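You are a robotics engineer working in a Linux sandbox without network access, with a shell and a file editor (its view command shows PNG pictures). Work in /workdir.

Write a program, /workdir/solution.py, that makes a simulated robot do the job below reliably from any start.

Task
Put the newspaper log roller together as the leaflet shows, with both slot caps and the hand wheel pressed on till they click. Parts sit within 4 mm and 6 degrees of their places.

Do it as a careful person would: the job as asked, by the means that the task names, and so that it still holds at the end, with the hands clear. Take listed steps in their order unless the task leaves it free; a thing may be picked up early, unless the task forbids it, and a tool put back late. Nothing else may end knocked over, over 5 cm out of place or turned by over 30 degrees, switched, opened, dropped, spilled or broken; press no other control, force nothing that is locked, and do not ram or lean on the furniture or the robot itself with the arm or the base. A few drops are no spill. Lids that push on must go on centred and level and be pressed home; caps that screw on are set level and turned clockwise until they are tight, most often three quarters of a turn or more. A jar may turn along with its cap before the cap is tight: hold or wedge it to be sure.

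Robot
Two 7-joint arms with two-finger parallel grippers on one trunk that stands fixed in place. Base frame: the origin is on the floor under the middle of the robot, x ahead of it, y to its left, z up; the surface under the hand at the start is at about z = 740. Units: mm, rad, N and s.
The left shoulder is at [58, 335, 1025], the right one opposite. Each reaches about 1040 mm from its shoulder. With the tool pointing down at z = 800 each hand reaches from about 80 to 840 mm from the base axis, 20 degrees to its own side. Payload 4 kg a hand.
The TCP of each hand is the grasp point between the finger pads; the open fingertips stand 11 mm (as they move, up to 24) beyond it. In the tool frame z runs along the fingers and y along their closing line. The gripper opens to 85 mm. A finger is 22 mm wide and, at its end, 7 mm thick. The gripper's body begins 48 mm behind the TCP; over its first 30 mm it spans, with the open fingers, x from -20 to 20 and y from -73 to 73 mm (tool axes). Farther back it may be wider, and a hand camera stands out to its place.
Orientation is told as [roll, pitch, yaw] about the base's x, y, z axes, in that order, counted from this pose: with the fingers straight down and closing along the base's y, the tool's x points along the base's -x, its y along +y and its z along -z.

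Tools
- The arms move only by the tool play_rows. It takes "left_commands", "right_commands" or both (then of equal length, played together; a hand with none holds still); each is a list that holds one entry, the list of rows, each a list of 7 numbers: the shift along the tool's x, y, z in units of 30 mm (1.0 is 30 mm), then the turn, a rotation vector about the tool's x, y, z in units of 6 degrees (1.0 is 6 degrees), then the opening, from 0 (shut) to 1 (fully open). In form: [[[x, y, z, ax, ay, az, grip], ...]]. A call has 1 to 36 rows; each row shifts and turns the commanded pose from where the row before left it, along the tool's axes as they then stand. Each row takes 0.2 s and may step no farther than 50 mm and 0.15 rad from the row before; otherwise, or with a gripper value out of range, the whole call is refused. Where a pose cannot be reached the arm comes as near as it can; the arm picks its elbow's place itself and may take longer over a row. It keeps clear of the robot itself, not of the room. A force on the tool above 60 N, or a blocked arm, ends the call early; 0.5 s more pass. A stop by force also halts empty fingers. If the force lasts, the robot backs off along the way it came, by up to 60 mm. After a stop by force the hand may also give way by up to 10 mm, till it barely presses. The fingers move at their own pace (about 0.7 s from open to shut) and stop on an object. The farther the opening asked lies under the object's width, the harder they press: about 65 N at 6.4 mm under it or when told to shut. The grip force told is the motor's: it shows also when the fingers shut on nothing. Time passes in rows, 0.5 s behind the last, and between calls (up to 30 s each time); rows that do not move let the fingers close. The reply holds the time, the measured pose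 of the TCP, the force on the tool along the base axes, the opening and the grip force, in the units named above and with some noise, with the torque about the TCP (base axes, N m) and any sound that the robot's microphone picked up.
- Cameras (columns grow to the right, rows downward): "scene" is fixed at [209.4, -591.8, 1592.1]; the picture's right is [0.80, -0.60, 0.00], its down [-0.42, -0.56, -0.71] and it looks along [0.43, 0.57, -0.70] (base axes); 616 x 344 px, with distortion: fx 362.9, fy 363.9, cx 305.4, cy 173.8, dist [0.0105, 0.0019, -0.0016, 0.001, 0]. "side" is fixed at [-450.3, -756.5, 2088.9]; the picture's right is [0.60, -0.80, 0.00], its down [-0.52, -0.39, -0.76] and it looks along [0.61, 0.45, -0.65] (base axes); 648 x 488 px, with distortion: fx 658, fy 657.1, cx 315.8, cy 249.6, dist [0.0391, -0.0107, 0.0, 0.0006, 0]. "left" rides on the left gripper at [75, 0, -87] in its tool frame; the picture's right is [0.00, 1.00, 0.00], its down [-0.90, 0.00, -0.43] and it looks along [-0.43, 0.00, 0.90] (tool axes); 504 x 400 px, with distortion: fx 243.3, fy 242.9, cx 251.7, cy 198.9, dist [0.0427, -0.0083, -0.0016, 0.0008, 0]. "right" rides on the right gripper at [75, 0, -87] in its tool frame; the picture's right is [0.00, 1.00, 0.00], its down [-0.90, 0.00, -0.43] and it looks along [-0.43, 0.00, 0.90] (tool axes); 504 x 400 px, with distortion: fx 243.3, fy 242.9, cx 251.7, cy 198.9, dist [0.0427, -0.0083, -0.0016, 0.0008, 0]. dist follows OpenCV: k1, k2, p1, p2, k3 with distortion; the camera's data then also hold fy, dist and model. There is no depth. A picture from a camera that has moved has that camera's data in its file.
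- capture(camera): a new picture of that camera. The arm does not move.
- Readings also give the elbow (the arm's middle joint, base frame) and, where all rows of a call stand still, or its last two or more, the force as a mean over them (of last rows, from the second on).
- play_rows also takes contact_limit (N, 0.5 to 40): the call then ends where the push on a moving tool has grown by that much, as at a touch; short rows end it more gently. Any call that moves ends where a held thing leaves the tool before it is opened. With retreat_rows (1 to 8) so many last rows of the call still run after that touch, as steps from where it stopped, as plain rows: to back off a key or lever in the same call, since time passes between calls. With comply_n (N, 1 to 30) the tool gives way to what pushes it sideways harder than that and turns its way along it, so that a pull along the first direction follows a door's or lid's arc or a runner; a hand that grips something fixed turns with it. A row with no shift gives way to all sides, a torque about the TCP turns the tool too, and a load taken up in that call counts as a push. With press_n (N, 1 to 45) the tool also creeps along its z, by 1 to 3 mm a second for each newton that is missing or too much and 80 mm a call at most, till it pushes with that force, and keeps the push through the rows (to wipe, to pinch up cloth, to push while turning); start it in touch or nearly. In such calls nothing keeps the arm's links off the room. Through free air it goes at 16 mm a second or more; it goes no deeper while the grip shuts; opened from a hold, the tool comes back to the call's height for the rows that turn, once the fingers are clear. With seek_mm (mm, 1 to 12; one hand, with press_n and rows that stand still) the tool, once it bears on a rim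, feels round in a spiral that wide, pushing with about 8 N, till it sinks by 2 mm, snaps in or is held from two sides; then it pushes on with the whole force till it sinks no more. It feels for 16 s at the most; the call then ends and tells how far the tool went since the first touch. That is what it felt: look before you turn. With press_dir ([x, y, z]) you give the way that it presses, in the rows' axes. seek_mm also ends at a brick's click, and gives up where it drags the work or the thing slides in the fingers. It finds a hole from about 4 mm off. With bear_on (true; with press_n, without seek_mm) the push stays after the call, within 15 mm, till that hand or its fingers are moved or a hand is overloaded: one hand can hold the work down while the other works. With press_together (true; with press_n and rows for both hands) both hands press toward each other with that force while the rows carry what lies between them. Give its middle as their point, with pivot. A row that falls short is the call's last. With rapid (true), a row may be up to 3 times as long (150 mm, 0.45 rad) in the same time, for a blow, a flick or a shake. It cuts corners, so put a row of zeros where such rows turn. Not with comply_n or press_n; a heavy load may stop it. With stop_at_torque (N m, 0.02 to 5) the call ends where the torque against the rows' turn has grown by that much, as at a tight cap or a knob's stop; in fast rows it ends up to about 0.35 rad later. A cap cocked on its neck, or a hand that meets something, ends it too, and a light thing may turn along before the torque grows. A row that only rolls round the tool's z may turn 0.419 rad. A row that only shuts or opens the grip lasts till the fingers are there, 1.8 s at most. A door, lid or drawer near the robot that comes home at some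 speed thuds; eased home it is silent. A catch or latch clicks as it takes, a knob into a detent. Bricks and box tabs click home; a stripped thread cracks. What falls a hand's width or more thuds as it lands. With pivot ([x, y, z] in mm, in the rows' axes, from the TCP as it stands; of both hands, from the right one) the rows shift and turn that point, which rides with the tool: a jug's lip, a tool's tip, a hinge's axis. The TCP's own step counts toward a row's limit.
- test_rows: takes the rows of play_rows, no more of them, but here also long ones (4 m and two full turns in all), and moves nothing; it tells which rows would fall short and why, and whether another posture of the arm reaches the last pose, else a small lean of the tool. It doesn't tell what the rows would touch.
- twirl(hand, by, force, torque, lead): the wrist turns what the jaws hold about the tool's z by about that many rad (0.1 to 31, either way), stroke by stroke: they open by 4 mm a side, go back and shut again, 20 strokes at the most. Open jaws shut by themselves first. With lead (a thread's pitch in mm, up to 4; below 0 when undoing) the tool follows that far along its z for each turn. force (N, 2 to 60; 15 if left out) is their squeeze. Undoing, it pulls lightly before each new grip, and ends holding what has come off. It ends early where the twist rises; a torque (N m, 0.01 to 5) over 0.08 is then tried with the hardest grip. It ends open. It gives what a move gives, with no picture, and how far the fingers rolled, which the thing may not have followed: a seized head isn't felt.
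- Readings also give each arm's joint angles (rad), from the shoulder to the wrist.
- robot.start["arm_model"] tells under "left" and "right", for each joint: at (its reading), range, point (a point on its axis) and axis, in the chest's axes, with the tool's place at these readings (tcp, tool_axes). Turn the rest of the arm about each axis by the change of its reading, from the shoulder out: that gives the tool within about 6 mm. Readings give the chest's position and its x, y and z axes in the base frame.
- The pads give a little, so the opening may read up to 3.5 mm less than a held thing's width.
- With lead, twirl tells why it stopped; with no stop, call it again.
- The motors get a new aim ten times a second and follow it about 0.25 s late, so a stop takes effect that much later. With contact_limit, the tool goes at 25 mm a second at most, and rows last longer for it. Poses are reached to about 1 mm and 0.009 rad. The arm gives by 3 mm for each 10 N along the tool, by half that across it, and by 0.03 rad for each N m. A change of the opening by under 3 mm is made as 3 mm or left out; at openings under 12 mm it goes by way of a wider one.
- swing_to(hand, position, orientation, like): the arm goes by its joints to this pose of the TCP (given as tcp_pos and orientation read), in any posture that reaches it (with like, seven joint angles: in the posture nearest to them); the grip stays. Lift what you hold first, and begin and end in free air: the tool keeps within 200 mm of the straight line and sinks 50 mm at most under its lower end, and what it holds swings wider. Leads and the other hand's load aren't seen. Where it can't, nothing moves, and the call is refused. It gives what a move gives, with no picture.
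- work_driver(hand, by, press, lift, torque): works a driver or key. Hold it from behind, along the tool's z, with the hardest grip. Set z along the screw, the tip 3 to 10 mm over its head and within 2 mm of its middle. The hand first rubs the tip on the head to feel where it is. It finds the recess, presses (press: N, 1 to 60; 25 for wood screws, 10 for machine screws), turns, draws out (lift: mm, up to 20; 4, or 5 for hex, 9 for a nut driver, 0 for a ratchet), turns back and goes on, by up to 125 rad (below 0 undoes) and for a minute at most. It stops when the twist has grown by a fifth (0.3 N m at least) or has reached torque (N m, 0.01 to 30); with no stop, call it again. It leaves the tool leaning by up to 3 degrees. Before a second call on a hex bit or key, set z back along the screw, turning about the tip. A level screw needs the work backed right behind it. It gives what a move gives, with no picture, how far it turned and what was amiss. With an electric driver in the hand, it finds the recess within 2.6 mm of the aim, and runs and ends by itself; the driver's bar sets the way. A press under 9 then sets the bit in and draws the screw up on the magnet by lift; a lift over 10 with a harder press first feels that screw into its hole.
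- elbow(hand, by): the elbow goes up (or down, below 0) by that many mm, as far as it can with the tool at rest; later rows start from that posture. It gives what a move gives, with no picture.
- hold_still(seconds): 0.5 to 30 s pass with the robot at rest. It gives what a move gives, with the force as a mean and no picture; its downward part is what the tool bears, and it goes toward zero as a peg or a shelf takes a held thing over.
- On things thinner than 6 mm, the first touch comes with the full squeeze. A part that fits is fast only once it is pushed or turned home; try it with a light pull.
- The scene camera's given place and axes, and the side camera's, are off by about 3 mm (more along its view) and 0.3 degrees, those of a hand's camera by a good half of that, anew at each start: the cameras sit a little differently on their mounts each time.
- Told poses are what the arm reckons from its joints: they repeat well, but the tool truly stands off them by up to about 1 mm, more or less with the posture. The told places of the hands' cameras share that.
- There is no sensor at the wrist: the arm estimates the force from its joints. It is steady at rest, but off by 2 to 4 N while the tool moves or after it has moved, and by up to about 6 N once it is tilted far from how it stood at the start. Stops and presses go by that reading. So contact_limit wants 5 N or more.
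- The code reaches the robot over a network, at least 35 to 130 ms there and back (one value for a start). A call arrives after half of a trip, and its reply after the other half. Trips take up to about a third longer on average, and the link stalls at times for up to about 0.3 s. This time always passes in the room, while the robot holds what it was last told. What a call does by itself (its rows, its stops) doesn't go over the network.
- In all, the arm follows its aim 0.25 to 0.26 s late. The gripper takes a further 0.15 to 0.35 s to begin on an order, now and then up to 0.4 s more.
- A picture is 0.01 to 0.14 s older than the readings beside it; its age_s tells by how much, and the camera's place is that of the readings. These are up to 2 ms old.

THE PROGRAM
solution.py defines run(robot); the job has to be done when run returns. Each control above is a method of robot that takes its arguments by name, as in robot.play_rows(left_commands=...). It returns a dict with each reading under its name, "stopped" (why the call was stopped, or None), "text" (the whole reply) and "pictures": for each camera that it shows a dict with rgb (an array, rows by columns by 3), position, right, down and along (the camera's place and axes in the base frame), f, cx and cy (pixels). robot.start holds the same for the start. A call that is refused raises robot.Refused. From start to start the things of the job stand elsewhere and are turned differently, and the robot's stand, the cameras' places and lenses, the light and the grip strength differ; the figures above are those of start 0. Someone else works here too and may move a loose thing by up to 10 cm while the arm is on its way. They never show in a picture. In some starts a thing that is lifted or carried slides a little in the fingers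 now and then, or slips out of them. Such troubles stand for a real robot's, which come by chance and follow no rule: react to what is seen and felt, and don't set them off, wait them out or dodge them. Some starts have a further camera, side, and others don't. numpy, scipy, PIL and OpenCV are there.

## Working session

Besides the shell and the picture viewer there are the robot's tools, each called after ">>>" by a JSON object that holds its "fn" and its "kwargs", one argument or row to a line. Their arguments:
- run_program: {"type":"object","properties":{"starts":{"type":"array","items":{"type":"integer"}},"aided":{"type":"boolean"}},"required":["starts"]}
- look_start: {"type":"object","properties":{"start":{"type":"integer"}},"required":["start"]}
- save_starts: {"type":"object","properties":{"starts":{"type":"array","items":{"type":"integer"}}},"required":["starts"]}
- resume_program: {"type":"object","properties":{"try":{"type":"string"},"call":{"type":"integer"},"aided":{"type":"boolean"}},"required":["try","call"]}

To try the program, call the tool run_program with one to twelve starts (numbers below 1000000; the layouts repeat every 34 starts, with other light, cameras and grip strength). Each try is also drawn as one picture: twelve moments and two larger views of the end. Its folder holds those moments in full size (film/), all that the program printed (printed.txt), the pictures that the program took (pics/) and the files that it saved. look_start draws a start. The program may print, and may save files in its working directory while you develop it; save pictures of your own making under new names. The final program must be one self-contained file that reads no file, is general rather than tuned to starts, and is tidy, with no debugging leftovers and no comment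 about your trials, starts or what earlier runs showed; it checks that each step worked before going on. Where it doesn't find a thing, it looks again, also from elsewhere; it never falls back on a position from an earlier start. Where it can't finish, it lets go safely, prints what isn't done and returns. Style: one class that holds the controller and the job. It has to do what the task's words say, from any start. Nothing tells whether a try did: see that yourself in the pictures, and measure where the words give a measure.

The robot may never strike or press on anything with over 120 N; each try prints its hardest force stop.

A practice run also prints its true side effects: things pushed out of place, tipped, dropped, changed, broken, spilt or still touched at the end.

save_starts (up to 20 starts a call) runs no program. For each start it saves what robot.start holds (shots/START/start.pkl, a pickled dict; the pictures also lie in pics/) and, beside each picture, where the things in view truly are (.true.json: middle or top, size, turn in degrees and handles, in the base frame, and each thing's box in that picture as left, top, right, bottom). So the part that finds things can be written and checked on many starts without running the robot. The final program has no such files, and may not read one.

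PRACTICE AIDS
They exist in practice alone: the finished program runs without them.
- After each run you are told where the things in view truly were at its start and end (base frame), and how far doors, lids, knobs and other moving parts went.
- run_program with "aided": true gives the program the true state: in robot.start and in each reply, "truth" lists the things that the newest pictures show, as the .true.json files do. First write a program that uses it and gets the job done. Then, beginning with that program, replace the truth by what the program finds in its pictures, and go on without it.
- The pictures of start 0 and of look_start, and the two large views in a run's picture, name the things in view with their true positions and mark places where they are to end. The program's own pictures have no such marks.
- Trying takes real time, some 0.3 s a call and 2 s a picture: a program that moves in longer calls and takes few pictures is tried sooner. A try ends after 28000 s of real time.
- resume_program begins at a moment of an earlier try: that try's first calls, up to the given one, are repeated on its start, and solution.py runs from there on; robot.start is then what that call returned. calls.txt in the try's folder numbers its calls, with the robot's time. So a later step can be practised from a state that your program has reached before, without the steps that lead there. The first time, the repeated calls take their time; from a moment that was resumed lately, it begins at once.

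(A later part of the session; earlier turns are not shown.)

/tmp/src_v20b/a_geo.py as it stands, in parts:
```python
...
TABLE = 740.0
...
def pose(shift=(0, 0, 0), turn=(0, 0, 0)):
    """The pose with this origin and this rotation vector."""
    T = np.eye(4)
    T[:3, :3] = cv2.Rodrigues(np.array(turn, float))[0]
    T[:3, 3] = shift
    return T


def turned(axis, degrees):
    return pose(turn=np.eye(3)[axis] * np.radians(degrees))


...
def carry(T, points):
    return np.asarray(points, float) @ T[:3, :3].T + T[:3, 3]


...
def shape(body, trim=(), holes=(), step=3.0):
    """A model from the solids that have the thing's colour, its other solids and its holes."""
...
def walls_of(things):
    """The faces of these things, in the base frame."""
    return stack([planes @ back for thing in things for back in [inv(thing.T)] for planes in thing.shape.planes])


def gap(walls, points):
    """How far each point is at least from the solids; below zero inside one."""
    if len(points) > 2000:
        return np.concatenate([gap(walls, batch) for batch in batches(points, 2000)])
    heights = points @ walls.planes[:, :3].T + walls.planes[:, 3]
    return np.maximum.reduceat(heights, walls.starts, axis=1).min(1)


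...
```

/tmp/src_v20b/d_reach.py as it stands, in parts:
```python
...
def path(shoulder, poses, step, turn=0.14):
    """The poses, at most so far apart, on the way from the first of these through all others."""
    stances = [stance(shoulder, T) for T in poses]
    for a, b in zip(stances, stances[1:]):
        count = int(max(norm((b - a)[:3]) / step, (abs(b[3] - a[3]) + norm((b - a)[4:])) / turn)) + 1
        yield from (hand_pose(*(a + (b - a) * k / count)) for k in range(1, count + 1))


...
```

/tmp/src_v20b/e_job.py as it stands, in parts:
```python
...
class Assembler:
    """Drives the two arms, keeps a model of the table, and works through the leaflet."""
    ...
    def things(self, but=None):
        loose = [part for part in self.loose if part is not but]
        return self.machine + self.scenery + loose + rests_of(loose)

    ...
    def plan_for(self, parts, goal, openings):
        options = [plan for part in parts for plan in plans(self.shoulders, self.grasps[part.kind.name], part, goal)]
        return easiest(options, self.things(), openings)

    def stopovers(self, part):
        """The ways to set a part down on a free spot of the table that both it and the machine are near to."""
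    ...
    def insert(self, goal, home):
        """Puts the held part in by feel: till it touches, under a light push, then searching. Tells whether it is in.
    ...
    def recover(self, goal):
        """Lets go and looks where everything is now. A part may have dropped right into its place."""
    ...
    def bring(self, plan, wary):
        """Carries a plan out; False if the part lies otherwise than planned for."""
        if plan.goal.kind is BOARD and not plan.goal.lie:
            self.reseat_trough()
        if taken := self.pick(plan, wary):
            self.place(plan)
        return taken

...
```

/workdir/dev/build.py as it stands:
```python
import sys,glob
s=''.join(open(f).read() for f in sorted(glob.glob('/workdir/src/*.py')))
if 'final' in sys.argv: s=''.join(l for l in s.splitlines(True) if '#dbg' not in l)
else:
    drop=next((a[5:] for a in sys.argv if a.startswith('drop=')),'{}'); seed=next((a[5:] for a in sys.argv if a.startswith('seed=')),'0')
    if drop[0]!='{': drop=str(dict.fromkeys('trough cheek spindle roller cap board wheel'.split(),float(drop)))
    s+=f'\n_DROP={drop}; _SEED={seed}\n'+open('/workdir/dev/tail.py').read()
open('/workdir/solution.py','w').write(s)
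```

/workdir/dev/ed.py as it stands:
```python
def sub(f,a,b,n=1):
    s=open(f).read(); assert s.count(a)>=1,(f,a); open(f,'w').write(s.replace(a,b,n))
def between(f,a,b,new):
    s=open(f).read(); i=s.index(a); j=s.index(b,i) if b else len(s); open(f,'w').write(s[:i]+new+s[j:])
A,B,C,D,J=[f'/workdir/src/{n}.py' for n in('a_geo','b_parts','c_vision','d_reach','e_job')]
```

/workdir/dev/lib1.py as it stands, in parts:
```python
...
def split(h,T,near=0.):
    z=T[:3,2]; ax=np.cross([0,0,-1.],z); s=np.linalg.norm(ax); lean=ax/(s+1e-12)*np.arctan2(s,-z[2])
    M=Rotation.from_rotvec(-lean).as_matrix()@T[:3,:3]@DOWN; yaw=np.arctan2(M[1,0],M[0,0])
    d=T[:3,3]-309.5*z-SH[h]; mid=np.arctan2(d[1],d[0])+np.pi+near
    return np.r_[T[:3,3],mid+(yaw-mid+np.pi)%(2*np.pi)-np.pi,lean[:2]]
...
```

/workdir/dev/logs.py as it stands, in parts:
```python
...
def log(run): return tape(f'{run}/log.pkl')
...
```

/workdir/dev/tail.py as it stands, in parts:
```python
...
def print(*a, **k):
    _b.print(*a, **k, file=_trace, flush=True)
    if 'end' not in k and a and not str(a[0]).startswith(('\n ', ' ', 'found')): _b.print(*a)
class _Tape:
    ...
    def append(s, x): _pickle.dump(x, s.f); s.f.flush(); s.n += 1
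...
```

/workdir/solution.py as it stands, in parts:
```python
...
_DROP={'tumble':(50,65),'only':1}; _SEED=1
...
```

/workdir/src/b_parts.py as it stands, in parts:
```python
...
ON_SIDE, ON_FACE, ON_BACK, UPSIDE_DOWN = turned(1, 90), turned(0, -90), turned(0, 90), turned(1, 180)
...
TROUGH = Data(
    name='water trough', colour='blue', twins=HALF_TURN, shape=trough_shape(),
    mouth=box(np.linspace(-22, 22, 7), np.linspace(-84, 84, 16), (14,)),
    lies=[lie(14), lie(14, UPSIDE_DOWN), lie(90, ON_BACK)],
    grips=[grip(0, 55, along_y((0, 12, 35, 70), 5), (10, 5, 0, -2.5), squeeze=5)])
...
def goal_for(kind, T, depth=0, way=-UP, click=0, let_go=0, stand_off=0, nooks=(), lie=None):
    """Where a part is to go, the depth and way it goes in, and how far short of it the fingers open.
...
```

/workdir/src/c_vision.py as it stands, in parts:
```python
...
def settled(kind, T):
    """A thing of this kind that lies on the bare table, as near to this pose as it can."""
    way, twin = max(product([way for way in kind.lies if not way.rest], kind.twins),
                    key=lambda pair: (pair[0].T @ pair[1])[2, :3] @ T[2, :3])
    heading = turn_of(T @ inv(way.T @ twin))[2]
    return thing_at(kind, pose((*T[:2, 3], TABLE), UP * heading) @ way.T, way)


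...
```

```bash
cd /workdir && export OMP_NUM_THREADS=1 OPENBLAS_NUM_THREADS=1 && cat > /tmp/e2.py <<'EOF'
import sys; sys.path.insert(0,'/workdir/dev')
from ed import *
between('/workdir/dev/tail.py',"if 'tumble' in _DROP:","if 'nopress' in _DROP:","""if 'tumble' in _DROP:
    # practice only: leaves the trough upside down or on its end
    _fitp = Assembler.fit_part
    def _only(self, goal):
        if goal.kind is not TROUGH and _DROP.get('only'): raise RuntimeError('end')
        if goal.kind is TROUGH:
            rng = np.random.default_rng(int(abs(self.robot.start['left_tcp_pos'][0] * 1000)) + _SEED); mode = rng.choice(_DROP['tumble'])
            def trough(): return next(p for p in self.loose if p.kind is TROUGH)
            try:
                for k in (2, 1)[:1 if mode == 'end' else 2]:
                    for _ in range(3):
                        goals = [g for g in self.stopovers(trough()) if g.lie is TROUGH.lies[k]]
                        if k == 1 and mode == 'rim': goals = [goal_for(TROUGH, goal.T @ UPSIDE_DOWN, depth=10, lie=TROUGH.lies[1])]
                        elif k == 1:
                            goals = []
                            while len(goals) < 6:
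                                T = pose((rng.uniform(420, 820), rng.uniform(-350, 450), TABLE)) @ turned(2, rng.uniform(0, 360)) @ TROUGH.lies[1].T
                                if gap(walls_of(self.things(but=trough())), carry(T, TROUGH.shape.points)).min() > 8: goals.append(goal_for(TROUGH, T, depth=10, lie=TROUGH.lies[1]))
                        P = [p for p in (self.plan_for([trough()], g, {}) for g in goals) if p]
                        if self.bring(P[0] if k == 1 else min(P, key=lambda p: p.cost), False): break
                self.fallen[TROUGH.name] = [(settled(TROUGH, pose(trough().T[:3, 3])).T, TROUGH.lies[0])]; self.loose = [p for p in self.loose if p.kind is not TROUGH]
            except RuntimeError as e: print(' TROUBLE in the hook', e)
            print(' TUMBLED', mode, len(self.robot.log)); self.recover(goal)
            if len(self.machine) > 1: return
        _fitp(self, goal)
    Assembler.fit_part = _only
""")
EOF
python3 /tmp/e2.py && python3 dev/build.py drop="{'tumble':['table','table','table','rim','end'],'only':1}" seed=1
```

```text
(no output)
```

>>> {"fn": "run_program", "kwargs": {
  "starts": [278,279,280,281,282,283,284,285],
  "aided": true
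}}

```text
start 278: the program ran to its end; ended at 532 s after 223 calls; force stops 0; side effects: none; picture: runs/060_start278/film.png
truly, at the start (base frame, mm): side cheek middle [609.0, 444.0, 808.0], turned -88.0 degrees; side cheek middle [611.0, 392.0, 808.0], turned -88.0 degrees; water trough middle [682.0, 228.0, 754.0], turned 6.0 degrees; feed board middle [667.0, 300.0, 746.0], turned 0.0 degrees; winding spindle middle [606.0, -215.0, 759.0], turned -96.0 degrees; pressure roller middle [587.0, -269.0, 764.0], turned -96.0 degrees; slot cap middle [499.0, 257.0, 748.0], turned 9.0 degrees; slot cap middle [388.0, 382.0, 748.0], turned 122.0 degrees; hand wheel middle [678.0, -373.0, 772.0], turned 8.0 degrees; shaft rest middle [590.0, -242.0, 752.0], turned -96.0 degrees; cheek holder middle [610.0, 418.0, 753.0], turned -88.0 degrees
truly, at the end (base frame, mm): side cheek middle [609.0, 444.0, 808.0], turned -88.0 degrees; side cheek middle [611.0, 392.0, 808.0], turned -88.0 degrees; water trough middle [640.0, 1.0, 772.0], turned 90.0 degrees; feed board middle [667.0, 300.0, 746.0], turned 0.0 degrees; winding spindle middle [606.0, -215.0, 759.0], turned -96.0 degrees; pressure roller middle [587.0, -269.0, 764.0], turned -96.0 degrees; slot cap middle [499.0, 257.0, 748.0], turned 9.0 degrees; slot cap middle [388.0, 382.0, 748.0], turned 122.0 degrees; hand wheel middle [678.0, -373.0, 772.0], turned 8.0 degrees; cheek holder middle [610.0, 418.0, 753.0], turned -88.0 degrees
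the water trough is no longer where it was; looking again
Stopped: end. Not done: fitting the side cheek, fitting the side cheek, fitting the winding spindle, fitting the pressure roller, fitting the slot cap, fitting the slot cap, fitting the feed board, fitting the hand wheel.
cpu 135.0 calls 224 pictures 66 MB 278

start 279: the program ran to its end; ended at 285 s after 124 calls; force stops 0; side effects: none; picture: runs/060_start279/film.png
truly, at the start (base frame, mm): side cheek middle [769.0, 529.0, 808.0], turned -102.0 degrees; side cheek middle [759.0, 478.0, 808.0], turned -102.0 degrees; water trough middle [553.0, 284.0, 754.0], turned -175.0 degrees; feed board middle [656.0, 392.0, 746.0], turned -6.0 degrees; winding spindle middle [549.0, -113.0, 759.0], turned -81.0 degrees; pressure roller middle [545.0, -170.0, 764.0], turned -81.0 degrees; slot cap middle [603.0, 487.0, 748.0], turned -134.0 degrees; slot cap middle [626.0, 608.0, 748.0], turned 111.0 degrees; hand wheel middle [529.0, -305.0, 772.0], turned 28.0 degrees; shaft rest middle [541.0, -143.0, 752.0], turned -81.0 degrees; wheel rest middle [533.0, -311.0, 749.0], turned -62.0 degrees
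truly, at the end (base frame, mm): side cheek middle [769.0, 529.0, 808.0], turned -102.0 degrees; side cheek middle [759.0, 478.0, 808.0], turned -102.0 degrees; water trough middle [640.0, 100.0, 772.0], turned -90.0 degrees; feed board middle [656.0, 392.0, 746.0], turned -6.0 degrees; winding spindle middle [549.0, -113.0, 759.0], turned -81.0 degrees; pressure roller middle [545.0, -170.0, 764.0], turned -81.0 degrees; slot cap middle [603.0, 487.0, 748.0], turned -134.0 degrees; slot cap middle [626.0, 608.0, 748.0], turned 111.0 degrees; hand wheel middle [529.0, -305.0, 772.0], turned 28.0 degrees; wheel rest middle [533.0, -311.0, 749.0], turned -62.0 degrees
Stopped: end. Not done: fitting the side cheek, fitting the side cheek, fitting the winding spindle, fitting the pressure roller, fitting the slot cap, fitting the slot cap, fitting the feed board, fitting the hand wheel.
cpu 57.1 calls 125 pictures 38 MB 278

start 280: the program ran to its end; ended at 266 s after 123 calls; force stops 0; side effects: none; picture: runs/060_start280/film.png
truly, at the start (base frame, mm): side cheek middle [646.0, 525.0, 808.0], turned -86.0 degrees; side cheek middle [649.0, 473.0, 808.0], turned -86.0 degrees; water trough middle [458.0, 279.0, 754.0], turned -150.0 degrees; feed board middle [631.0, 389.0, 746.0], turned 0.0 degrees; winding spindle middle [656.0, -105.0, 759.0], turned -82.0 degrees; pressure roller middle [651.0, -162.0, 764.0], turned -82.0 degrees; slot cap middle [771.0, 318.0, 748.0], turned 19.0 degrees; slot cap middle [532.0, 530.0, 748.0], turned 81.0 degrees; hand wheel middle [551.0, -282.0, 772.0], turned -9.0 degrees; shaft rest middle [647.0, -134.0, 752.0], turned -82.0 degrees; wheel rest middle [550.0, -289.0, 749.0], turned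 -99.0 degrees; cheek holder middle [648.0, 499.0, 753.0], turned -86.0 degrees
truly, at the end (base frame, mm): side cheek middle [646.0, 525.0, 808.0], turned -86.0 degrees; side cheek middle [649.0, 473.0, 808.0], turned -86.0 degrees; water trough middle [640.0, 99.0, 772.0], turned -90.0 degrees; feed board middle [631.0, 389.0, 746.0], turned 0.0 degrees; winding spindle middle [656.0, -105.0, 759.0], turned -82.0 degrees; pressure roller middle [651.0, -162.0, 764.0], turned -82.0 degrees; slot cap middle [771.0, 318.0, 748.0], turned 19.0 degrees; slot cap middle [532.0, 530.0, 748.0], turned 81.0 degrees; hand wheel middle [551.0, -282.0, 772.0], turned -9.0 degrees; cheek holder middle [648.0, 499.0, 753.0], turned -86.0 degrees
Stopped: end. Not done: fitting the side cheek, fitting the side cheek, fitting the winding spindle, fitting the pressure roller, fitting the slot cap, fitting the slot cap, fitting the feed board, fitting the hand wheel.
cpu 56.6 calls 124 pictures 38 MB 278

start 281: the program ran to its end; ended at 303 s after 132 calls; force stops 0; side effects: none; picture: runs/060_start281/film.png
truly, at the start (base frame, mm): side cheek middle [691.0, 362.0, 808.0], turned -84.0 degrees; side cheek middle [696.0, 310.0, 808.0], turned -84.0 degrees; water trough middle [454.0, -69.0, 754.0], turned 70.0 degrees; feed board middle [355.0, 114.0, 746.0], turned 94.0 degrees; winding spindle middle [546.0, -327.0, 759.0], turned -96.0 degrees; pressure roller middle [528.0, -381.0, 764.0], turned -96.0 degrees; slot cap middle [465.0, 347.0, 748.0], turned 14.0 degrees; slot cap middle [697.0, 241.0, 748.0], turned -19.0 degrees; hand wheel middle [735.0, -419.0, 772.0], turned -4.0 degrees; cheek holder middle [694.0, 336.0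, 753.0], turned -84.0 degrees; shaft rest middle [531.0, -353.0, 752.0], turned -96.0 degrees
truly, at the end (base frame, mm): side cheek middle [691.0, 362.0, 808.0], turned -84.0 degrees; side cheek middle [696.0, 310.0, 808.0], turned -84.0 degrees; water trough middle [640.0, -100.0, 772.0], turned -90.0 degrees; feed board middle [355.0, 114.0, 746.0], turned 94.0 degrees; winding spindle middle [546.0, -327.0, 759.0], turned -96.0 degrees; pressure roller middle [528.0, -381.0, 764.0], turned -96.0 degrees; slot cap middle [465.0, 347.0, 748.0], turned 14.0 degrees; slot cap middle [697.0, 241.0, 748.0], turned -19.0 degrees; hand wheel middle [735.0, -419.0, 772.0], turned -4.0 degrees; shaft rest middle [531.0, -353.0, 752.0], turned -96.0 degrees
Stopped: end. Not done: fitting the side cheek, fitting the side cheek, fitting the winding spindle, fitting the pressure roller, fitting the slot cap, fitting the slot cap, fitting the feed board, fitting the hand wheel.
cpu 57.4 calls 133 pictures 39 MB 276

start 282: the program ran to its end; ended at 240 s after 112 calls; force stops 0; side effects: none; picture: runs/060_start282/film.png
truly, at the start (base frame, mm): side cheek middle [734.0, 444.0, 808.0], turned -76.0 degrees; side cheek middle [746.0, 394.0, 808.0], turned -76.0 degrees; water trough middle [499.0, 172.0, 754.0], turned -169.0 degrees; feed board middle [508.0, 431.0, 746.0], turned 11.0 degrees; winding spindle middle [709.0, -217.0, 759.0], turned -96.0 degrees; pressure roller middle [690.0, -272.0, 764.0], turned -96.0 degrees; slot cap middle [518.0, -82.0, 748.0], turned -113.0 degrees; slot cap middle [504.0, 264.0, 748.0], turned 90.0 degrees; hand wheel middle [738.0, -397.0, 772.0], turned 30.0 degrees; shaft rest middle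 [693.0, -244.0, 752.0], turned -96.0 degrees; wheel rest middle [741.0, -403.0, 749.0], turned -60.0 degrees; cheek holder middle [740.0, 419.0, 753.0], turned -76.0 degrees
truly, at the end (base frame, mm): side cheek middle [734.0, 444.0, 808.0], turned -76.0 degrees; side cheek middle [746.0, 394.0, 808.0], turned -76.0 degrees; water trough middle [689.0, 0.0, 772.0], turned 90.0 degrees; feed board middle [508.0, 431.0, 746.0], turned 11.0 degrees; winding spindle middle [709.0, -217.0, 759.0], turned -96.0 degrees; pressure roller middle [690.0, -272.0, 764.0], turned -96.0 degrees; slot cap middle [518.0, -82.0, 748.0], turned -113.0 degrees; slot cap middle [504.0, 264.0, 748.0], turned 90.0 degrees; hand wheel middle [738.0, -397.0, 772.0], turned 30.0 degrees
Stopped: end. Not done: fitting the side cheek, fitting the side cheek, fitting the winding spindle, fitting the pressure roller, fitting the slot cap, fitting the slot cap, fitting the feed board, fitting the hand wheel.
cpu 51.4 calls 113 pictures 35 MB 242

start 283: the program ran to its end; ended at 451 s after 183 calls; force stops 0; side effects: none; picture: runs/060_start283/film.png
truly, at the start (base frame, mm): side cheek middle [723.0, 485.0, 808.0], turned -68.0 degrees; side cheek middle [742.0, 437.0, 808.0], turned -68.0 degrees; water trough middle [598.0, 262.0, 754.0], turned 14.0 degrees; feed board middle [656.0, 348.0, 746.0], turned -2.0 degrees; winding spindle middle [597.0, -147.0, 759.0], turned -96.0 degrees; pressure roller middle [579.0, -202.0, 764.0], turned -96.0 degrees; slot cap middle [435.0, 52.0, 748.0], turned 176.0 degrees; slot cap middle [621.0, 469.0, 748.0], turned -44.0 degrees; hand wheel middle [694.0, -288.0, 772.0], turned 23.0 degrees; shaft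 rest middle [582.0, -174.0, 752.0], turned -96.0 degrees; wheel rest middle [696.0, -294.0, 749.0], turned -67.0 degrees; cheek holder middle [733.0, 461.0, 753.0], turned -68.0 degrees
truly, at the end (base frame, mm): side cheek middle [723.0, 485.0, 808.0], turned -68.0 degrees; side cheek middle [742.0, 437.0, 808.0], turned -68.0 degrees; water trough middle [639.0, 50.0, 772.0], turned -90.0 degrees; feed board middle [656.0, 348.0, 746.0], turned -2.0 degrees; winding spindle middle [597.0, -147.0, 759.0], turned -96.0 degrees; pressure roller middle [579.0, -202.0, 764.0], turned -96.0 degrees; slot cap middle [435.0, 52.0, 748.0], turned 176.0 degrees; slot cap middle [621.0, 469.0, 748.0], turned -44.0 degrees; hand wheel middle [694.0, -288.0, 772.0], turned 23.0 degrees
Stopped: end. Not done: fitting the side cheek, fitting the side cheek, fitting the winding spindle, fitting the pressure roller, fitting the slot cap, fitting the slot cap, fitting the feed board, fitting the hand wheel.
cpu 109.6 calls 184 pictures 50 MB 280

start 284: the program ran to its end; ended at 423 s after 175 calls; force stops 0; side effects: none; picture: runs/060_start284/film.png
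truly, at the start (base frame, mm): side cheek middle [734.0, 427.0, 808.0], turned -108.0 degrees; side cheek middle [719.0, 378.0, 808.0], turned -108.0 degrees; water trough middle [759.0, 104.0, 754.0], turned -94.0 degrees; feed board middle [581.0, 430.0, 746.0], turned -112.0 degrees; winding spindle middle [589.0, -219.0, 759.0], turned -84.0 degrees; pressure roller middle [582.0, -276.0, 764.0], turned -84.0 degrees; slot cap middle [665.0, 256.0, 748.0], turned -160.0 degrees; slot cap middle [434.0, 351.0, 748.0], turned 153.0 degrees; hand wheel middle [674.0, -386.0, 772.0], turned 28.0 degrees; shaft rest middle [579.0, -248.0, 752.0], turned -84.0 degrees
truly, at the end (base frame, mm): side cheek middle [734.0, 427.0, 808.0], turned -108.0 degrees; side cheek middle [719.0, 378.0, 808.0], turned -108.0 degrees; water trough middle [640.0, 0.0, 772.0], turned 90.0 degrees; feed board middle [581.0, 430.0, 746.0], turned -112.0 degrees; winding spindle middle [589.0, -219.0, 759.0], turned -84.0 degrees; pressure roller middle [582.0, -276.0, 764.0], turned -84.0 degrees; slot cap middle [665.0, 256.0, 748.0], turned -160.0 degrees; slot cap middle [434.0, 351.0, 748.0], turned 153.0 degrees; hand wheel middle [674.0, -386.0, 772.0], turned 28.0 degrees
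Stopped: end. Not done: fitting the side cheek, fitting the side cheek, fitting the winding spindle, fitting the pressure roller, fitting the slot cap, fitting the slot cap, fitting the feed board, fitting the hand wheel.
cpu 111.2 calls 176 pictures 49 MB 280

start 285: the program ran to its end; ended at 264 s after 118 calls; force stops 0; side effects: none; picture: runs/060_start285/film.png
truly, at the start (base frame, mm): side cheek middle [703.0, 381.0, 808.0], turned -82.0 degrees; side cheek middle [710.0, 330.0, 808.0], turned -82.0 degrees; water trough middle [686.0, 192.0, 754.0], turned -14.0 degrees; feed board middle [810.0, 360.0, 746.0], turned -81.0 degrees; winding spindle middle [647.0, -260.0, 759.0], turned -104.0 degrees; pressure roller middle [621.0, -311.0, 764.0], turned -104.0 degrees; slot cap middle [541.0, 63.0, 748.0], turned 36.0 degrees; slot cap middle [548.0, 349.0, 748.0], turned 112.0 degrees; hand wheel middle [630.0, -445.0, 772.0], turned 1.0 degrees; shaft rest middle [628.0, -284.0, 752.0], turned -104.0 degrees; wheel rest middle [630.0, -452.0, 749.0], turned -89.0 degrees
truly, at the end (base frame, mm): side cheek middle [703.0, 381.0, 808.0], turned -82.0 degrees; side cheek middle [710.0, 330.0, 808.0], turned -82.0 degrees; water trough middle [690.0, -49.0, 772.0], turned -90.0 degrees; feed board middle [810.0, 360.0, 746.0], turned -81.0 degrees; winding spindle middle [647.0, -260.0, 759.0], turned -104.0 degrees; pressure roller middle [621.0, -311.0, 764.0], turned -104.0 degrees; slot cap middle [541.0, 63.0, 748.0], turned 36.0 degrees; slot cap middle [548.0, 349.0, 748.0], turned 112.0 degrees; hand wheel middle [630.0, -445.0, 772.0], turned 1.0 degrees; wheel rest middle [630.0, -452.0, 749.0], turned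 -89.0 degrees
Stopped: end. Not done: fitting the side cheek, fitting the side cheek, fitting the winding spindle, fitting the pressure roller, fitting the slot cap, fitting the slot cap, fitting the feed board, fitting the hand wheel.
cpu 59.1 calls 119 pictures 37 MB 278
```

```bash
cd /workdir && export OMP_NUM_THREADS=1 OPENBLAS_NUM_THREADS=1 && cat > dev/t15.py <<'EOF'
from logs import *
import glob,sys
for r in sorted(glob.glob(f'runs/{sys.argv[1]}*')):
    seq=[]
    for c in log(r):
        for t in c[2].get('truth') or []:
            if t['name']=='water trough':
                k=(round(t['tilt']/10)*10,)
                if not seq or seq[-1][0]!=k: seq.append((k,[round(x) for x in t['centre']]))
    tr=open(r+'/trace.txt').read().splitlines()
    print(r[5:],[l.strip()[:40] for l in tr if 'TUMBLED' in l or 'TROUBLE' in l],' > '.join(f'{k[0]}' for k,c in seq),[l.split(']')[0][-5:]+l.split(']')[-1] for l in tr if 'sits' in l])
EOF
python3 dev/t15.py 060
```

```text
060_start278 ['TUMBLED rim 65', 'TROUBLE 337.6 None None 81.3 125'] 0 > 90 > 180 > 90 > 0 ['6 0.1 0.99 0.99']
060_start279 ['TUMBLED end 49'] 0 > 90 > 0 ['4 0.4 0.99 0.97']
060_start280 ['TUMBLED end 48'] 0 > 90 > 0 ['5 0.2 0.98 0.99']
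060_start281 ['seen 0.62 0.62 [0.9 1.2]   seen 0.65 0.6', 'TUMBLED table 53'] 0 > 90 > 170 > 90 > 0 ['4 0.2 0.99 0.99']
060_start282 ['seen 0.96 0.96 [1.  0.6]   seen 0.97 0.9', 'TUMBLED table 37'] 0 > 80 > 0 ['6 0.3 0.96 0.96']
060_start283 ['TUMBLED rim 68'] 0 > 90 > 170 > 180 > 90 > 0 ['6 0.1 0.95 0.96']
060_start284 ['TUMBLED rim 64'] 0 > 90 > 180 > 90 > 0 ['1 0.2 0.98 0.99']
060_start285 ['TUMBLED end 46'] 0 > 90 > 0 ['7 0.4 0.97 0.96']
```

```bash
cd /workdir && export OMP_NUM_THREADS=1 OPENBLAS_NUM_THREADS=1 && rm -rf /tmp/src_v21 && cp -r src /tmp/src_v21 && python3 dev/build.py final && cp solution.py /tmp/final_4.py && wc -l solution.py && md5sum solution.py && diff /tmp/final_3.py solution.py; grep -nE 'dbg|truth|open\(|pickle|_DROP' solution.py; awk 'length>120' solution.py; python3 -m pyflakes solution.py 2>&1 | head; python3 -c "
import ast,re
s=open('solution.py').read(); t=ast.parse(s)
names=[n.name for n in ast.walk(t) if isinstance(n,(ast.FunctionDef,ast.ClassDef))]+[x.id for n in t.body if isinstance(n,ast.Assign) for tg in n.targets for x in ast.walk(tg) if isinstance(x,ast.Name)]
print('unused:',[n for n in names if len(re.findall(r'\b'+n+r'\b',s))<2])"
```

```text
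1828 solution.py
9d3fa1f2472075e51b3e714adba0827d  solution.py
221c221,223
<     name='water trough', colour='blue', twins=HALF_TURN, shape=trough_shape(), lies=[lie(14)],
---
>     name='water trough', colour='blue', twins=HALF_TURN, shape=trough_shape(),
>     mouth=box(np.linspace(-22, 22, 7), np.linspace(-84, 84, 16), (14,)),
>     lies=[lie(14), lie(14, UPSIDE_DOWN), lie(90, ON_BACK)],
242a245
>     mouth=box(np.linspace(-15, 15, 16), np.linspace(-5, 5, 7), (-8,)),
858,867c861,875
< def underside_shade(T, views):
<     """How bright the middle of the underside of a cap in this pose is, against its skin; middling if out of sight."""
<     def shades(view, points):
<         return sample(view.image, project(view, carry(T, points))[None]).mean(2)
< 
<     middle = box(np.linspace(-15, 15, 16), np.linspace(-5, 5, 7), (-8,))
<     facing = [view for view in views for way in [view.T[:3, 3] - carry(T, (0, 0, -8))]
<               if way @ T[:3, 2] < -0.12 * norm(way) and len(in_sight(view, carry(T, middle), [])) > 80]
<     skin = min(np.median(shades(view, CAP.shape.core)) for view in views)
<     return min((np.percentile(shades(view, middle), 10) / skin for view in facing), default=0.63)
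---
> def mouth_shade(part, views):
>     """How bright it is where a hollow part in this pose has its open side; middling if that side is out of sight.
> 
>     The inside of a cap is compared with its skin, the inner walls of the trough with its floor.
>     """
>     def shade(view, points, percentile=50):
>         return np.percentile(sample(view.image, project(view, carry(part.T, points))[None]).mean(2), percentile)
> 
>     mouth, middle = part.kind.mouth, carry(part.T, part.kind.mouth.mean(0))
>     outward = (middle - part.T[:3, 3]) / norm(mouth.mean(0))
>     facing = [view for view in views for way in [view.T[:3, 3] - middle]
>               if way @ outward > 0.12 * norm(way) and len(in_sight(view, carry(part.T, mouth), [])) > 80]
>     skin = min(shade(view, part.shape.core) for view in views)
>     return min((shade(view, mouth, 10) / (skin if part.kind is CAP else shade(view, mouth)) for view in facing),
>                default=0.63)
889,891c897,898
<     if part.kind is TROUGH and part.T[2, 2] < 0:
<         part.T = part.T @ UPSIDE_DOWN
<     if part.kind is not CAP:
---
>     kind = part.kind
>     if kind not in (CAP, TROUGH):
893,895c900,902
<     rolled = [part.T @ turned(0, angle) for angle in range(0, 360, 90)]
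<     caps = [best_of([settled(CAP, T) if part.way else thing_at(CAP, T)], views, others) for T in rolled]
<     return min(caps, key=lambda cap: underside_shade(cap.T, views) - cap.score / 2)
---
>     rolled = [part.T @ turned(0, angle) for angle in range(0, 360, 90 if kind is CAP else 180)]
>     options = [best_of([settled(kind, T) if part.way else thing_at(kind, T)], views, others) for T in rolled]
>     return min(options, key=lambda option: mouth_shade(option, views) - option.score / 2)
python3.13: No module named pyflakes
unused: ['__init__']
```

>>> {"fn": "run_program", "kwargs": {
  "starts": [1030,1031,1032,1033,1034,1035,1036,1037,1038,1039]
}}

```text
start 1030: the program ran to its end; ended at 471 s after 262 calls; force stops 0; side effects: none; picture: runs/061_start1030/film.png
truly, at the start (base frame, mm): side cheek middle [734.0, 444.0, 808.0], turned -76.0 degrees; side cheek middle [746.0, 393.0, 808.0], turned -76.0 degrees; water trough middle [499.0, 171.0, 754.0], turned -169.0 degrees; feed board middle [508.0, 431.0, 746.0], turned 11.0 degrees; winding spindle middle [709.0, -217.0, 759.0], turned -96.0 degrees; pressure roller middle [690.0, -272.0, 764.0], turned -96.0 degrees; slot cap middle [518.0, -82.0, 748.0], turned -113.0 degrees; slot cap middle [504.0, 264.0, 748.0], turned 90.0 degrees; hand wheel middle [737.0, -397.0, 772.0], turned 30.0 degrees; shaft rest middle [693.0, -244.0, 752.0], turned -96.0 degrees
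truly, at the end (base frame, mm): side cheek middle [690.0, 112.0, 818.0], turned -90.0 degrees; side cheek middle [690.0, -112.0, 818.0], turned -90.0 degrees; water trough middle [689.0, 0.0, 772.0], turned 90.0 degrees; feed board middle [630.0, 0.0, 809.0], turned -90.0 degrees; winding spindle middle [690.0, -14.0, 820.0], turned 180.0 degrees; pressure roller middle [690.0, -1.0, 846.0], turned 0.0 degrees; slot cap middle [690.0, -112.0, 876.0], turned -90.0 degrees; slot cap middle [690.0, 112.0, 876.0], turned 90.0 degrees; hand wheel middle [690.0, -151.0, 820.0], turned 0.0 degrees
The log roller is put together.

start 1031: the program ran to its end; ended at 463 s after 266 calls; force stops 0; side effects: none; picture: runs/061_start1031/film.png
truly, at the start (base frame, mm): side cheek middle [723.0, 485.0, 808.0], turned -68.0 degrees; side cheek middle [742.0, 437.0, 808.0], turned -68.0 degrees; water trough middle [598.0, 263.0, 754.0], turned 14.0 degrees; feed board middle [656.0, 348.0, 746.0], turned -2.0 degrees; winding spindle middle [597.0, -147.0, 759.0], turned -95.0 degrees; pressure roller middle [579.0, -201.0, 764.0], turned -95.0 degrees; slot cap middle [435.0, 52.0, 748.0], turned 176.0 degrees; slot cap middle [621.0, 469.0, 748.0], turned -44.0 degrees; hand wheel middle [694.0, -287.0, 772.0], turned 23.0 degrees; shaft rest middle [582.0, -173.0, 752.0], turned -95.0 degrees; cheek holder middle [733.0, 461.0, 753.0], turned -68.0 degrees
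truly, at the end (base frame, mm): side cheek middle [640.0, 162.0, 818.0], turned -90.0 degrees; side cheek middle [640.0, -62.0, 818.0], turned -90.0 degrees; water trough middle [640.0, 50.0, 772.0], turned -90.0 degrees; feed board middle [580.0, 50.0, 809.0], turned -90.0 degrees; winding spindle middle [640.0, 37.0, 820.0], turned -180.0 degrees; pressure roller middle [640.0, 51.0, 846.0], turned 0.0 degrees; slot cap middle [640.0, -62.0, 876.0], turned 90.0 degrees; slot cap middle [640.0, 163.0, 876.0], turned -90.0 degrees; hand wheel middle [641.0, -100.0, 820.0], turned 0.0 degrees
The log roller is put together.

start 1032: the program ran to its end; ended at 895 s after 448 calls; force stops 0; side effects: none; picture: runs/061_start1032/film.png
truly, at the start (base frame, mm): side cheek middle [734.0, 427.0, 808.0], turned -108.0 degrees; side cheek middle [719.0, 378.0, 808.0], turned -108.0 degrees; water trough middle [759.0, 104.0, 754.0], turned -94.0 degrees; feed board middle [581.0, 430.0, 746.0], turned -112.0 degrees; winding spindle middle [589.0, -219.0, 759.0], turned -84.0 degrees; pressure roller middle [582.0, -276.0, 764.0], turned -84.0 degrees; slot cap middle [665.0, 256.0, 748.0], turned -160.0 degrees; slot cap middle [434.0, 351.0, 748.0], turned 153.0 degrees; hand wheel middle [674.0, -386.0, 772.0], turned 28.0 degrees; shaft rest middle [579.0, -248.0, 752.0], turned -84.0 degrees; cheek holder middle [727.0, 403.0, 753.0], turned -108.0 degrees
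truly, at the end (base frame, mm): side cheek middle [640.0, 112.0, 818.0], turned -90.0 degrees; side cheek middle [640.0, -112.0, 818.0], turned -90.0 degrees; water trough middle [641.0, 0.0, 772.0], turned -90.0 degrees; feed board middle [580.0, 0.0, 809.0], turned 90.0 degrees; winding spindle middle [640.0, -14.0, 820.0], turned -180.0 degrees; pressure roller middle [640.0, 0.0, 846.0], turned 0.0 degrees; slot cap middle [640.0, -112.0, 876.0], turned -90.0 degrees; slot cap middle [640.0, 112.0, 876.0], turned 90.0 degrees; hand wheel middle [641.0, -151.0, 820.0], turned 0.0 degrees; shaft rest middle [528.0, -295.0, 752.0], turned -117.0 degrees
the water trough has left the fingers; looking again
the pressure roller has left the fingers; looking again
the feed board has left the fingers; looking again
The log roller is put together.

start 1033: the program ran to its end; ended at 452 s after 251 calls; force stops 0; side effects: none; picture: runs/061_start1033/film.png
truly, at the start (base frame, mm): side cheek middle [703.0, 381.0, 808.0], turned -82.0 degrees; side cheek middle [710.0, 330.0, 808.0], turned -82.0 degrees; water trough middle [686.0, 192.0, 754.0], turned -14.0 degrees; feed board middle [810.0, 360.0, 746.0], turned -81.0 degrees; winding spindle middle [647.0, -260.0, 759.0], turned -104.0 degrees; pressure roller middle [621.0, -311.0, 764.0], turned -104.0 degrees; slot cap middle [541.0, 63.0, 748.0], turned 36.0 degrees; slot cap middle [548.0, 349.0, 748.0], turned 112.0 degrees; hand wheel middle [630.0, -445.0, 772.0], turned 1.0 degrees; shaft rest middle [628.0, -284.0, 752.0], turned -104.0 degrees; cheek holder middle [706.0, 355.0, 753.0], turned -82.0 degrees; wheel rest middle [630.0, -452.0, 749.0], turned -89.0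 degrees
truly, at the end (base frame, mm): side cheek middle [690.0, 62.0, 818.0], turned -90.0 degrees; side cheek middle [690.0, -162.0, 818.0], turned -90.0 degrees; water trough middle [690.0, -49.0, 772.0], turned -90.0 degrees; feed board middle [630.0, -50.0, 809.0], turned -90.0 degrees; winding spindle middle [690.0, -64.0, 820.0], turned -180.0 degrees; pressure roller middle [690.0, -50.0, 847.0], turned 0.0 degrees; slot cap middle [690.0, -162.0, 876.0], turned -90.0 degrees; slot cap middle [690.0, 62.0, 876.0], turned 90.0 degrees; hand wheel middle [690.0, -201.0, 820.0], turned 0.0 degrees; wheel rest middle [630.0, -452.0, 749.0], turned -89.0 degrees
The log roller is put together.

start 1034: the program ran to its end; ended at 754 s after 382 calls; force stops 0; side effects: none; picture: runs/061_start1034/film.png
truly, at the start (base frame, mm): side cheek middle [811.0, 423.0, 808.0], turned -84.0 degrees; side cheek middle [816.0, 371.0, 808.0], turned -84.0 degrees; water trough middle [575.0, 223.0, 754.0], turned 179.0 degrees; feed board middle [510.0, 507.0, 746.0], turned -8.0 degrees; winding spindle middle [615.0, -220.0, 759.0], turned -102.0 degrees; pressure roller middle [591.0, -272.0, 764.0], turned -102.0 degrees; slot cap middle [758.0, 159.0, 748.0], turned 142.0 degrees; slot cap middle [616.0, 351.0, 748.0], turned 11.0 degrees; hand wheel middle [617.0, -416.0, 772.0], turned -10.0 degrees; shaft rest middle [597.0, -244.0, 752.0], turned -102.0 degrees
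truly, at the end (base frame, mm): side cheek middle [640.0, 112.0, 818.0], turned -90.0 degrees; side cheek middle [640.0, -112.0, 818.0], turned -90.0 degrees; water trough middle [641.0, 1.0, 772.0], turned 90.0 degrees; feed board middle [580.0, 0.0, 809.0], turned -90.0 degrees; winding spindle middle [640.0, -14.0, 820.0], turned 180.0 degrees; pressure roller middle [640.0, -1.0, 846.0], turned 0.0 degrees; slot cap middle [640.0, -112.0, 876.0], turned 90.0 degrees; slot cap middle [640.0, 112.0, 876.0], turned 90.0 degrees; hand wheel middle [639.0, -151.0, 820.0], turned 0.0 degrees; wheel rest middle [616.0, -423.0, 749.0], turned -100.0 degrees
the pressure roller has left the fingers; looking again
the pressure roller has left the fingers; looking again
the feed board is no longer where it was; looking again
The log roller is put together.

start 1035: the program ran to its end; ended at 628 s after 347 calls; force stops 0; side effects: none; picture: runs/061_start1035/film.png
truly, at the start (base frame, mm): side cheek middle [729.0, 466.0, 808.0], turned -90.0 degrees; side cheek middle [729.0, 414.0, 808.0], turned -90.0 degrees; water trough middle [852.0, 394.0, 754.0], turned -85.0 degrees; feed board middle [679.0, 316.0, 746.0], turned -26.0 degrees; winding spindle middle [684.0, -155.0, 759.0], turned -81.0 degrees; pressure roller middle [679.0, -212.0, 764.0], turned -81.0 degrees; slot cap middle [594.0, 449.0, 748.0], turned 58.0 degrees; slot cap middle [559.0, 521.0, 748.0], turned -112.0 degrees; hand wheel middle [590.0, -342.0, 772.0], turned -18.0 degrees; cheek holder middle [729.0, 440.0, 753.0], turned -90.0 degrees; shaft rest middle [675.0, -184.0, 752.0], turned -81.0 degrees
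truly, at the end (base frame, mm): side cheek middle [690.0, 162.0, 818.0], turned -90.0 degrees; side cheek middle [690.0, -62.0, 818.0], turned -90.0 degrees; water trough middle [689.0, 51.0, 772.0], turned -90.0 degrees; feed board middle [630.0, 50.0, 809.0], turned -90.0 degrees; winding spindle middle [690.0, 36.0, 820.0], turned 180.0 degrees; pressure roller middle [689.0, 49.0, 847.0], turned 0.0 degrees; slot cap middle [690.0, -62.0, 876.0], turned 90.0 degrees; slot cap middle [690.0, 162.0, 876.0], turned -90.0 degrees; hand wheel middle [689.0, -101.0, 820.0], turned 0.0 degrees; wheel rest middle [588.0, -349.0, 749.0], turned -108.0 degrees
the slot cap is no longer where it was; looking again
the feed board has left the fingers; looking again
The log roller is put together.

start 1036: the program ran to its end; ended at 476 s after 257 calls; force stops 0; side effects: none; picture: runs/061_start1036/film.png
truly, at the start (base frame, mm): side cheek middle [560.0, 458.0, 808.0], turned -60.0 degrees; side cheek middle [586.0, 413.0, 808.0], turned -60.0 degrees; water trough middle [649.0, 205.0, 754.0], turned -5.0 degrees; feed board middle [412.0, 218.0, 746.0], turned 102.0 degrees; winding spindle middle [691.0, -246.0, 759.0], turned -90.0 degrees; pressure roller middle [678.0, -302.0, 764.0], turned -90.0 degrees; slot cap middle [639.0, 293.0, 748.0], turned -69.0 degrees; slot cap middle [797.0, 101.0, 748.0], turned -167.0 degrees; hand wheel middle [627.0, -394.0, 772.0], turned -3.0 degrees; shaft rest middle [678.0, -274.0, 752.0], turned -90.0 degrees; cheek holder middle [573.0, 435.0, 753.0], turned -60.0 degrees
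truly, at the end (base frame, mm): side cheek middle [640.0, 112.0, 818.0], turned -90.0 degrees; side cheek middle [640.0, -112.0, 818.0], turned -90.0 degrees; water trough middle [639.0, 0.0, 772.0], turned -90.0 degrees; feed board middle [580.0, 1.0, 809.0], turned 90.0 degrees; winding spindle middle [640.0, -14.0, 820.0], turned 180.0 degrees; pressure roller middle [640.0, 0.0, 846.0], turned 0.0 degrees; slot cap middle [640.0, -112.0, 876.0], turned -90.0 degrees; slot cap middle [640.0, 113.0, 876.0], turned -90.0 degrees; hand wheel middle [639.0, -151.0, 820.0], turned 0.0 degrees; cheek holder middle [573.0, 435.0, 753.0], turned -60.0 degrees; wheel rest middle [627.0, -401.0, 749.0], turned -92.0 degrees
The log roller is put together.

start 1037: the program ran to its end; ended at 459 s after 258 calls; force stops 0; side effects: none; picture: runs/061_start1037/film.png
truly, at the start (base frame, mm): side cheek middle [555.0, 449.0, 808.0], turned -67.0 degrees; side cheek middle [575.0, 401.0, 808.0], turned -67.0 degrees; water trough middle [756.0, 158.0, 754.0], turned 93.0 degrees; feed board middle [451.0, 284.0, 746.0], turned 22.0 degrees; winding spindle middle [609.0, -220.0, 759.0], turned -97.0 degrees; pressure roller middle [589.0, -274.0, 764.0], turned -97.0 degrees; slot cap middle [476.0, -8.0, 748.0], turned 135.0 degrees; slot cap middle [821.0, 293.0, 748.0], turned -128.0 degrees; hand wheel middle [701.0, -385.0, 772.0], turned 0.0 degrees; shaft rest middle [592.0, -246.0, 752.0], turned -97.0 degrees; wheel rest middle [701.0, -392.0, 749.0], turned -90.0 degrees
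truly, at the end (base frame, mm): side cheek middle [640.0, 112.0, 818.0], turned -90.0 degrees; side cheek middle [640.0, -112.0, 818.0], turned -90.0 degrees; water trough middle [639.0, 1.0, 772.0], turned 90.0 degrees; feed board middle [580.0, 0.0, 809.0], turned -90.0 degrees; winding spindle middle [640.0, -13.0, 820.0], turned 180.0 degrees; pressure roller middle [640.0, 1.0, 846.0], turned 0.0 degrees; slot cap middle [640.0, -112.0, 876.0], turned 90.0 degrees; slot cap middle [640.0, 112.0, 876.0], turned -90.0 degrees; hand wheel middle [639.0, -150.0, 820.0], turned 0.0 degrees; cheek holder middle [565.0, 425.0, 753.0], turned -67.0 degrees
The log roller is put together.

start 1038: the program ran to its end; ended at 706 s after 375 calls; force stops 0; side effects: none; picture: runs/061_start1038/film.png
truly, at the start (base frame, mm): side cheek middle [610.0, 353.0, 808.0], turned -71.0 degrees; side cheek middle [627.0, 304.0, 808.0], turned -71.0 degrees; water trough middle [413.0, -48.0, 754.0], turned 115.0 degrees; feed board middle [429.0, 191.0, 746.0], turned 108.0 degrees; winding spindle middle [652.0, -324.0, 759.0], turned -94.0 degrees; pressure roller middle [635.0, -379.0, 764.0], turned -94.0 degrees; slot cap middle [777.0, 286.0, 748.0], turned -38.0 degrees; slot cap middle [721.0, 102.0, 748.0], turned -81.0 degrees; hand wheel middle [550.0, -469.0, 772.0], turned 36.0 degrees; shaft rest middle [637.0, -351.0, 752.0], turned -94.0 degrees; wheel rest middle [554.0, -475.0, 749.0], turned -54.0 degrees; cheek holder middle [619.0, 328.0, 753.0], turned -71.0 degrees
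truly, at the end (base frame, mm): side cheek middle [640.0, 12.0, 818.0], turned 90.0 degrees; side cheek middle [640.0, -212.0, 818.0], turned -90.0 degrees; water trough middle [640.0, -100.0, 772.0], turned 90.0 degrees; feed board middle [580.0, -99.0, 809.0], turned 90.0 degrees; winding spindle middle [640.0, -113.0, 820.0], turned 180.0 degrees; pressure roller middle [640.0, -101.0, 846.0], turned 0.0 degrees; slot cap middle [640.0, 12.0, 876.0], turned -90.0 degrees; slot cap middle [640.0, -212.0, 876.0], turned -90.0 degrees; hand wheel middle [640.0, -250.0, 820.0], turned 0.0 degrees; wheel rest middle [554.0, -474.0, 749.0], turned -54.0 degrees
the side cheek has left the fingers; looking again
the feed board has left the fingers; looking again
The log roller is put together.

start 1039: the program ran to its end; ended at 558 s after 290 calls; force stops 0; side effects: none; picture: runs/061_start1039/film.png
truly, at the start (base frame, mm): side cheek middle [703.0, 412.0, 808.0], turned -84.0 degrees; side cheek middle [708.0, 361.0, 808.0], turned -84.0 degrees; water trough middle [590.0, 184.0, 754.0], turned 28.0 degrees; feed board middle [656.0, 524.0, 746.0], turned 157.0 degrees; winding spindle middle [693.0, -198.0, 759.0], turned -93.0 degrees; pressure roller middle [677.0, -253.0, 764.0], turned -93.0 degrees; slot cap middle [452.0, 348.0, 748.0], turned 64.0 degrees; slot cap middle [759.0, 278.0, 748.0], turned 161.0 degrees; hand wheel middle [805.0, -375.0, 772.0], turned 7.0 degrees; shaft rest middle [678.0, -225.0, 752.0], turned -93.0 degrees
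truly, at the end (base frame, mm): side cheek middle [690.0, 112.0, 818.0], turned -90.0 degrees; side cheek middle [690.0, -112.0, 818.0], turned -90.0 degrees; water trough middle [689.0, 0.0, 772.0], turned -90.0 degrees; feed board middle [630.0, 0.0, 809.0], turned 90.0 degrees; winding spindle middle [690.0, -13.0, 820.0], turned -180.0 degrees; pressure roller middle [690.0, -1.0, 846.0], turned 0.0 degrees; slot cap middle [690.0, 112.0, 876.0], turned 90.0 degrees; slot cap middle [690.0, -112.0, 876.0], turned 90.0 degrees; hand wheel middle [690.0, -150.0, 820.0], turned -180.0 degrees
the slot cap is no longer where it was; looking again
The log roller is put together.
```

View /workdir/runs/061_start1032/film.png

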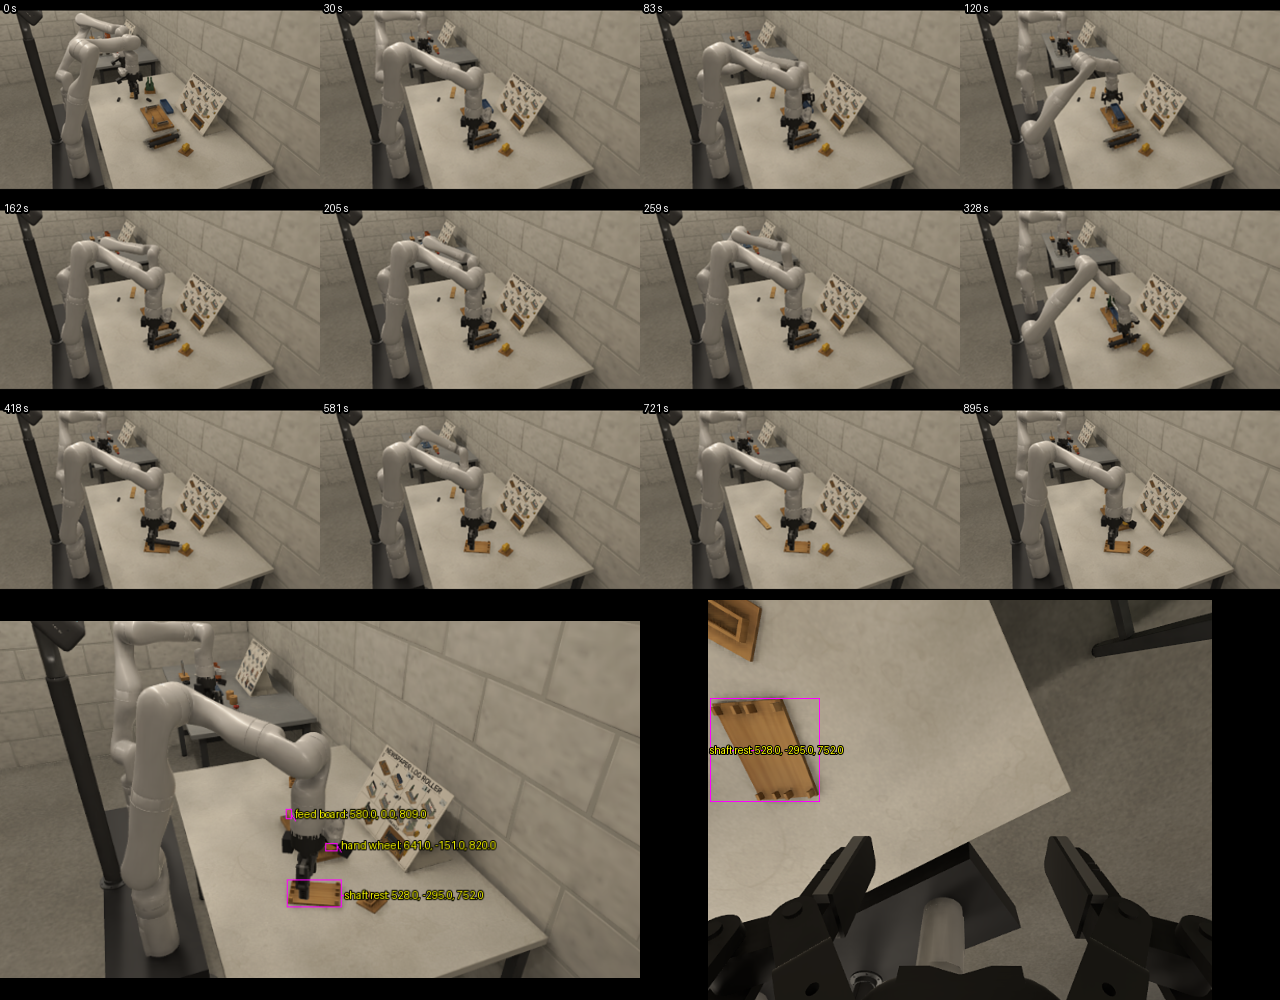

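```bash
cd /workdir; ls runs/061_start1032 runs/061_start1032/film | head -40 | tr '\n' ' '; ls runs/061_start1032/pics | wc -l; ls runs/061_start1032/pics | sed -n '1,12p' | tr '\n' ' '; cat runs/061_start1032/printed.txt; grep -v -E 'play_rows$|capture$' runs/061_start1032/calls.txt | head -20
```

```text
runs/061_start1032: calls.txt film film.png pics printed.txt solution.py  runs/061_start1032/film: 00_0s.png 01_30s.png 02_83s.png 03_120s.png 04_162s.png 05_205s.png 06_259s.png 07_328s.png 08_418s.png 09_581s.png 10_721s.png 11_895s.png 254
000_left.json 000_left.png 000_right.json 000_right.png 000_scene.json 000_scene.png 000_side.json 000_side.png 007_right.json 007_right.png 009_right.json 009_right.png the water trough has left the fingers; looking again
the pressure roller has left the fingers; looking again
the feed board has left the fingers; looking again
The log roller is put together.
26 76.7 s elbow
52 129.5 s swing_to
151 317.9 s elbow
207 434.0 s elbow
354 723.6 s swing_to
372 757.9 s elbow
401 808.5 s elbow
```

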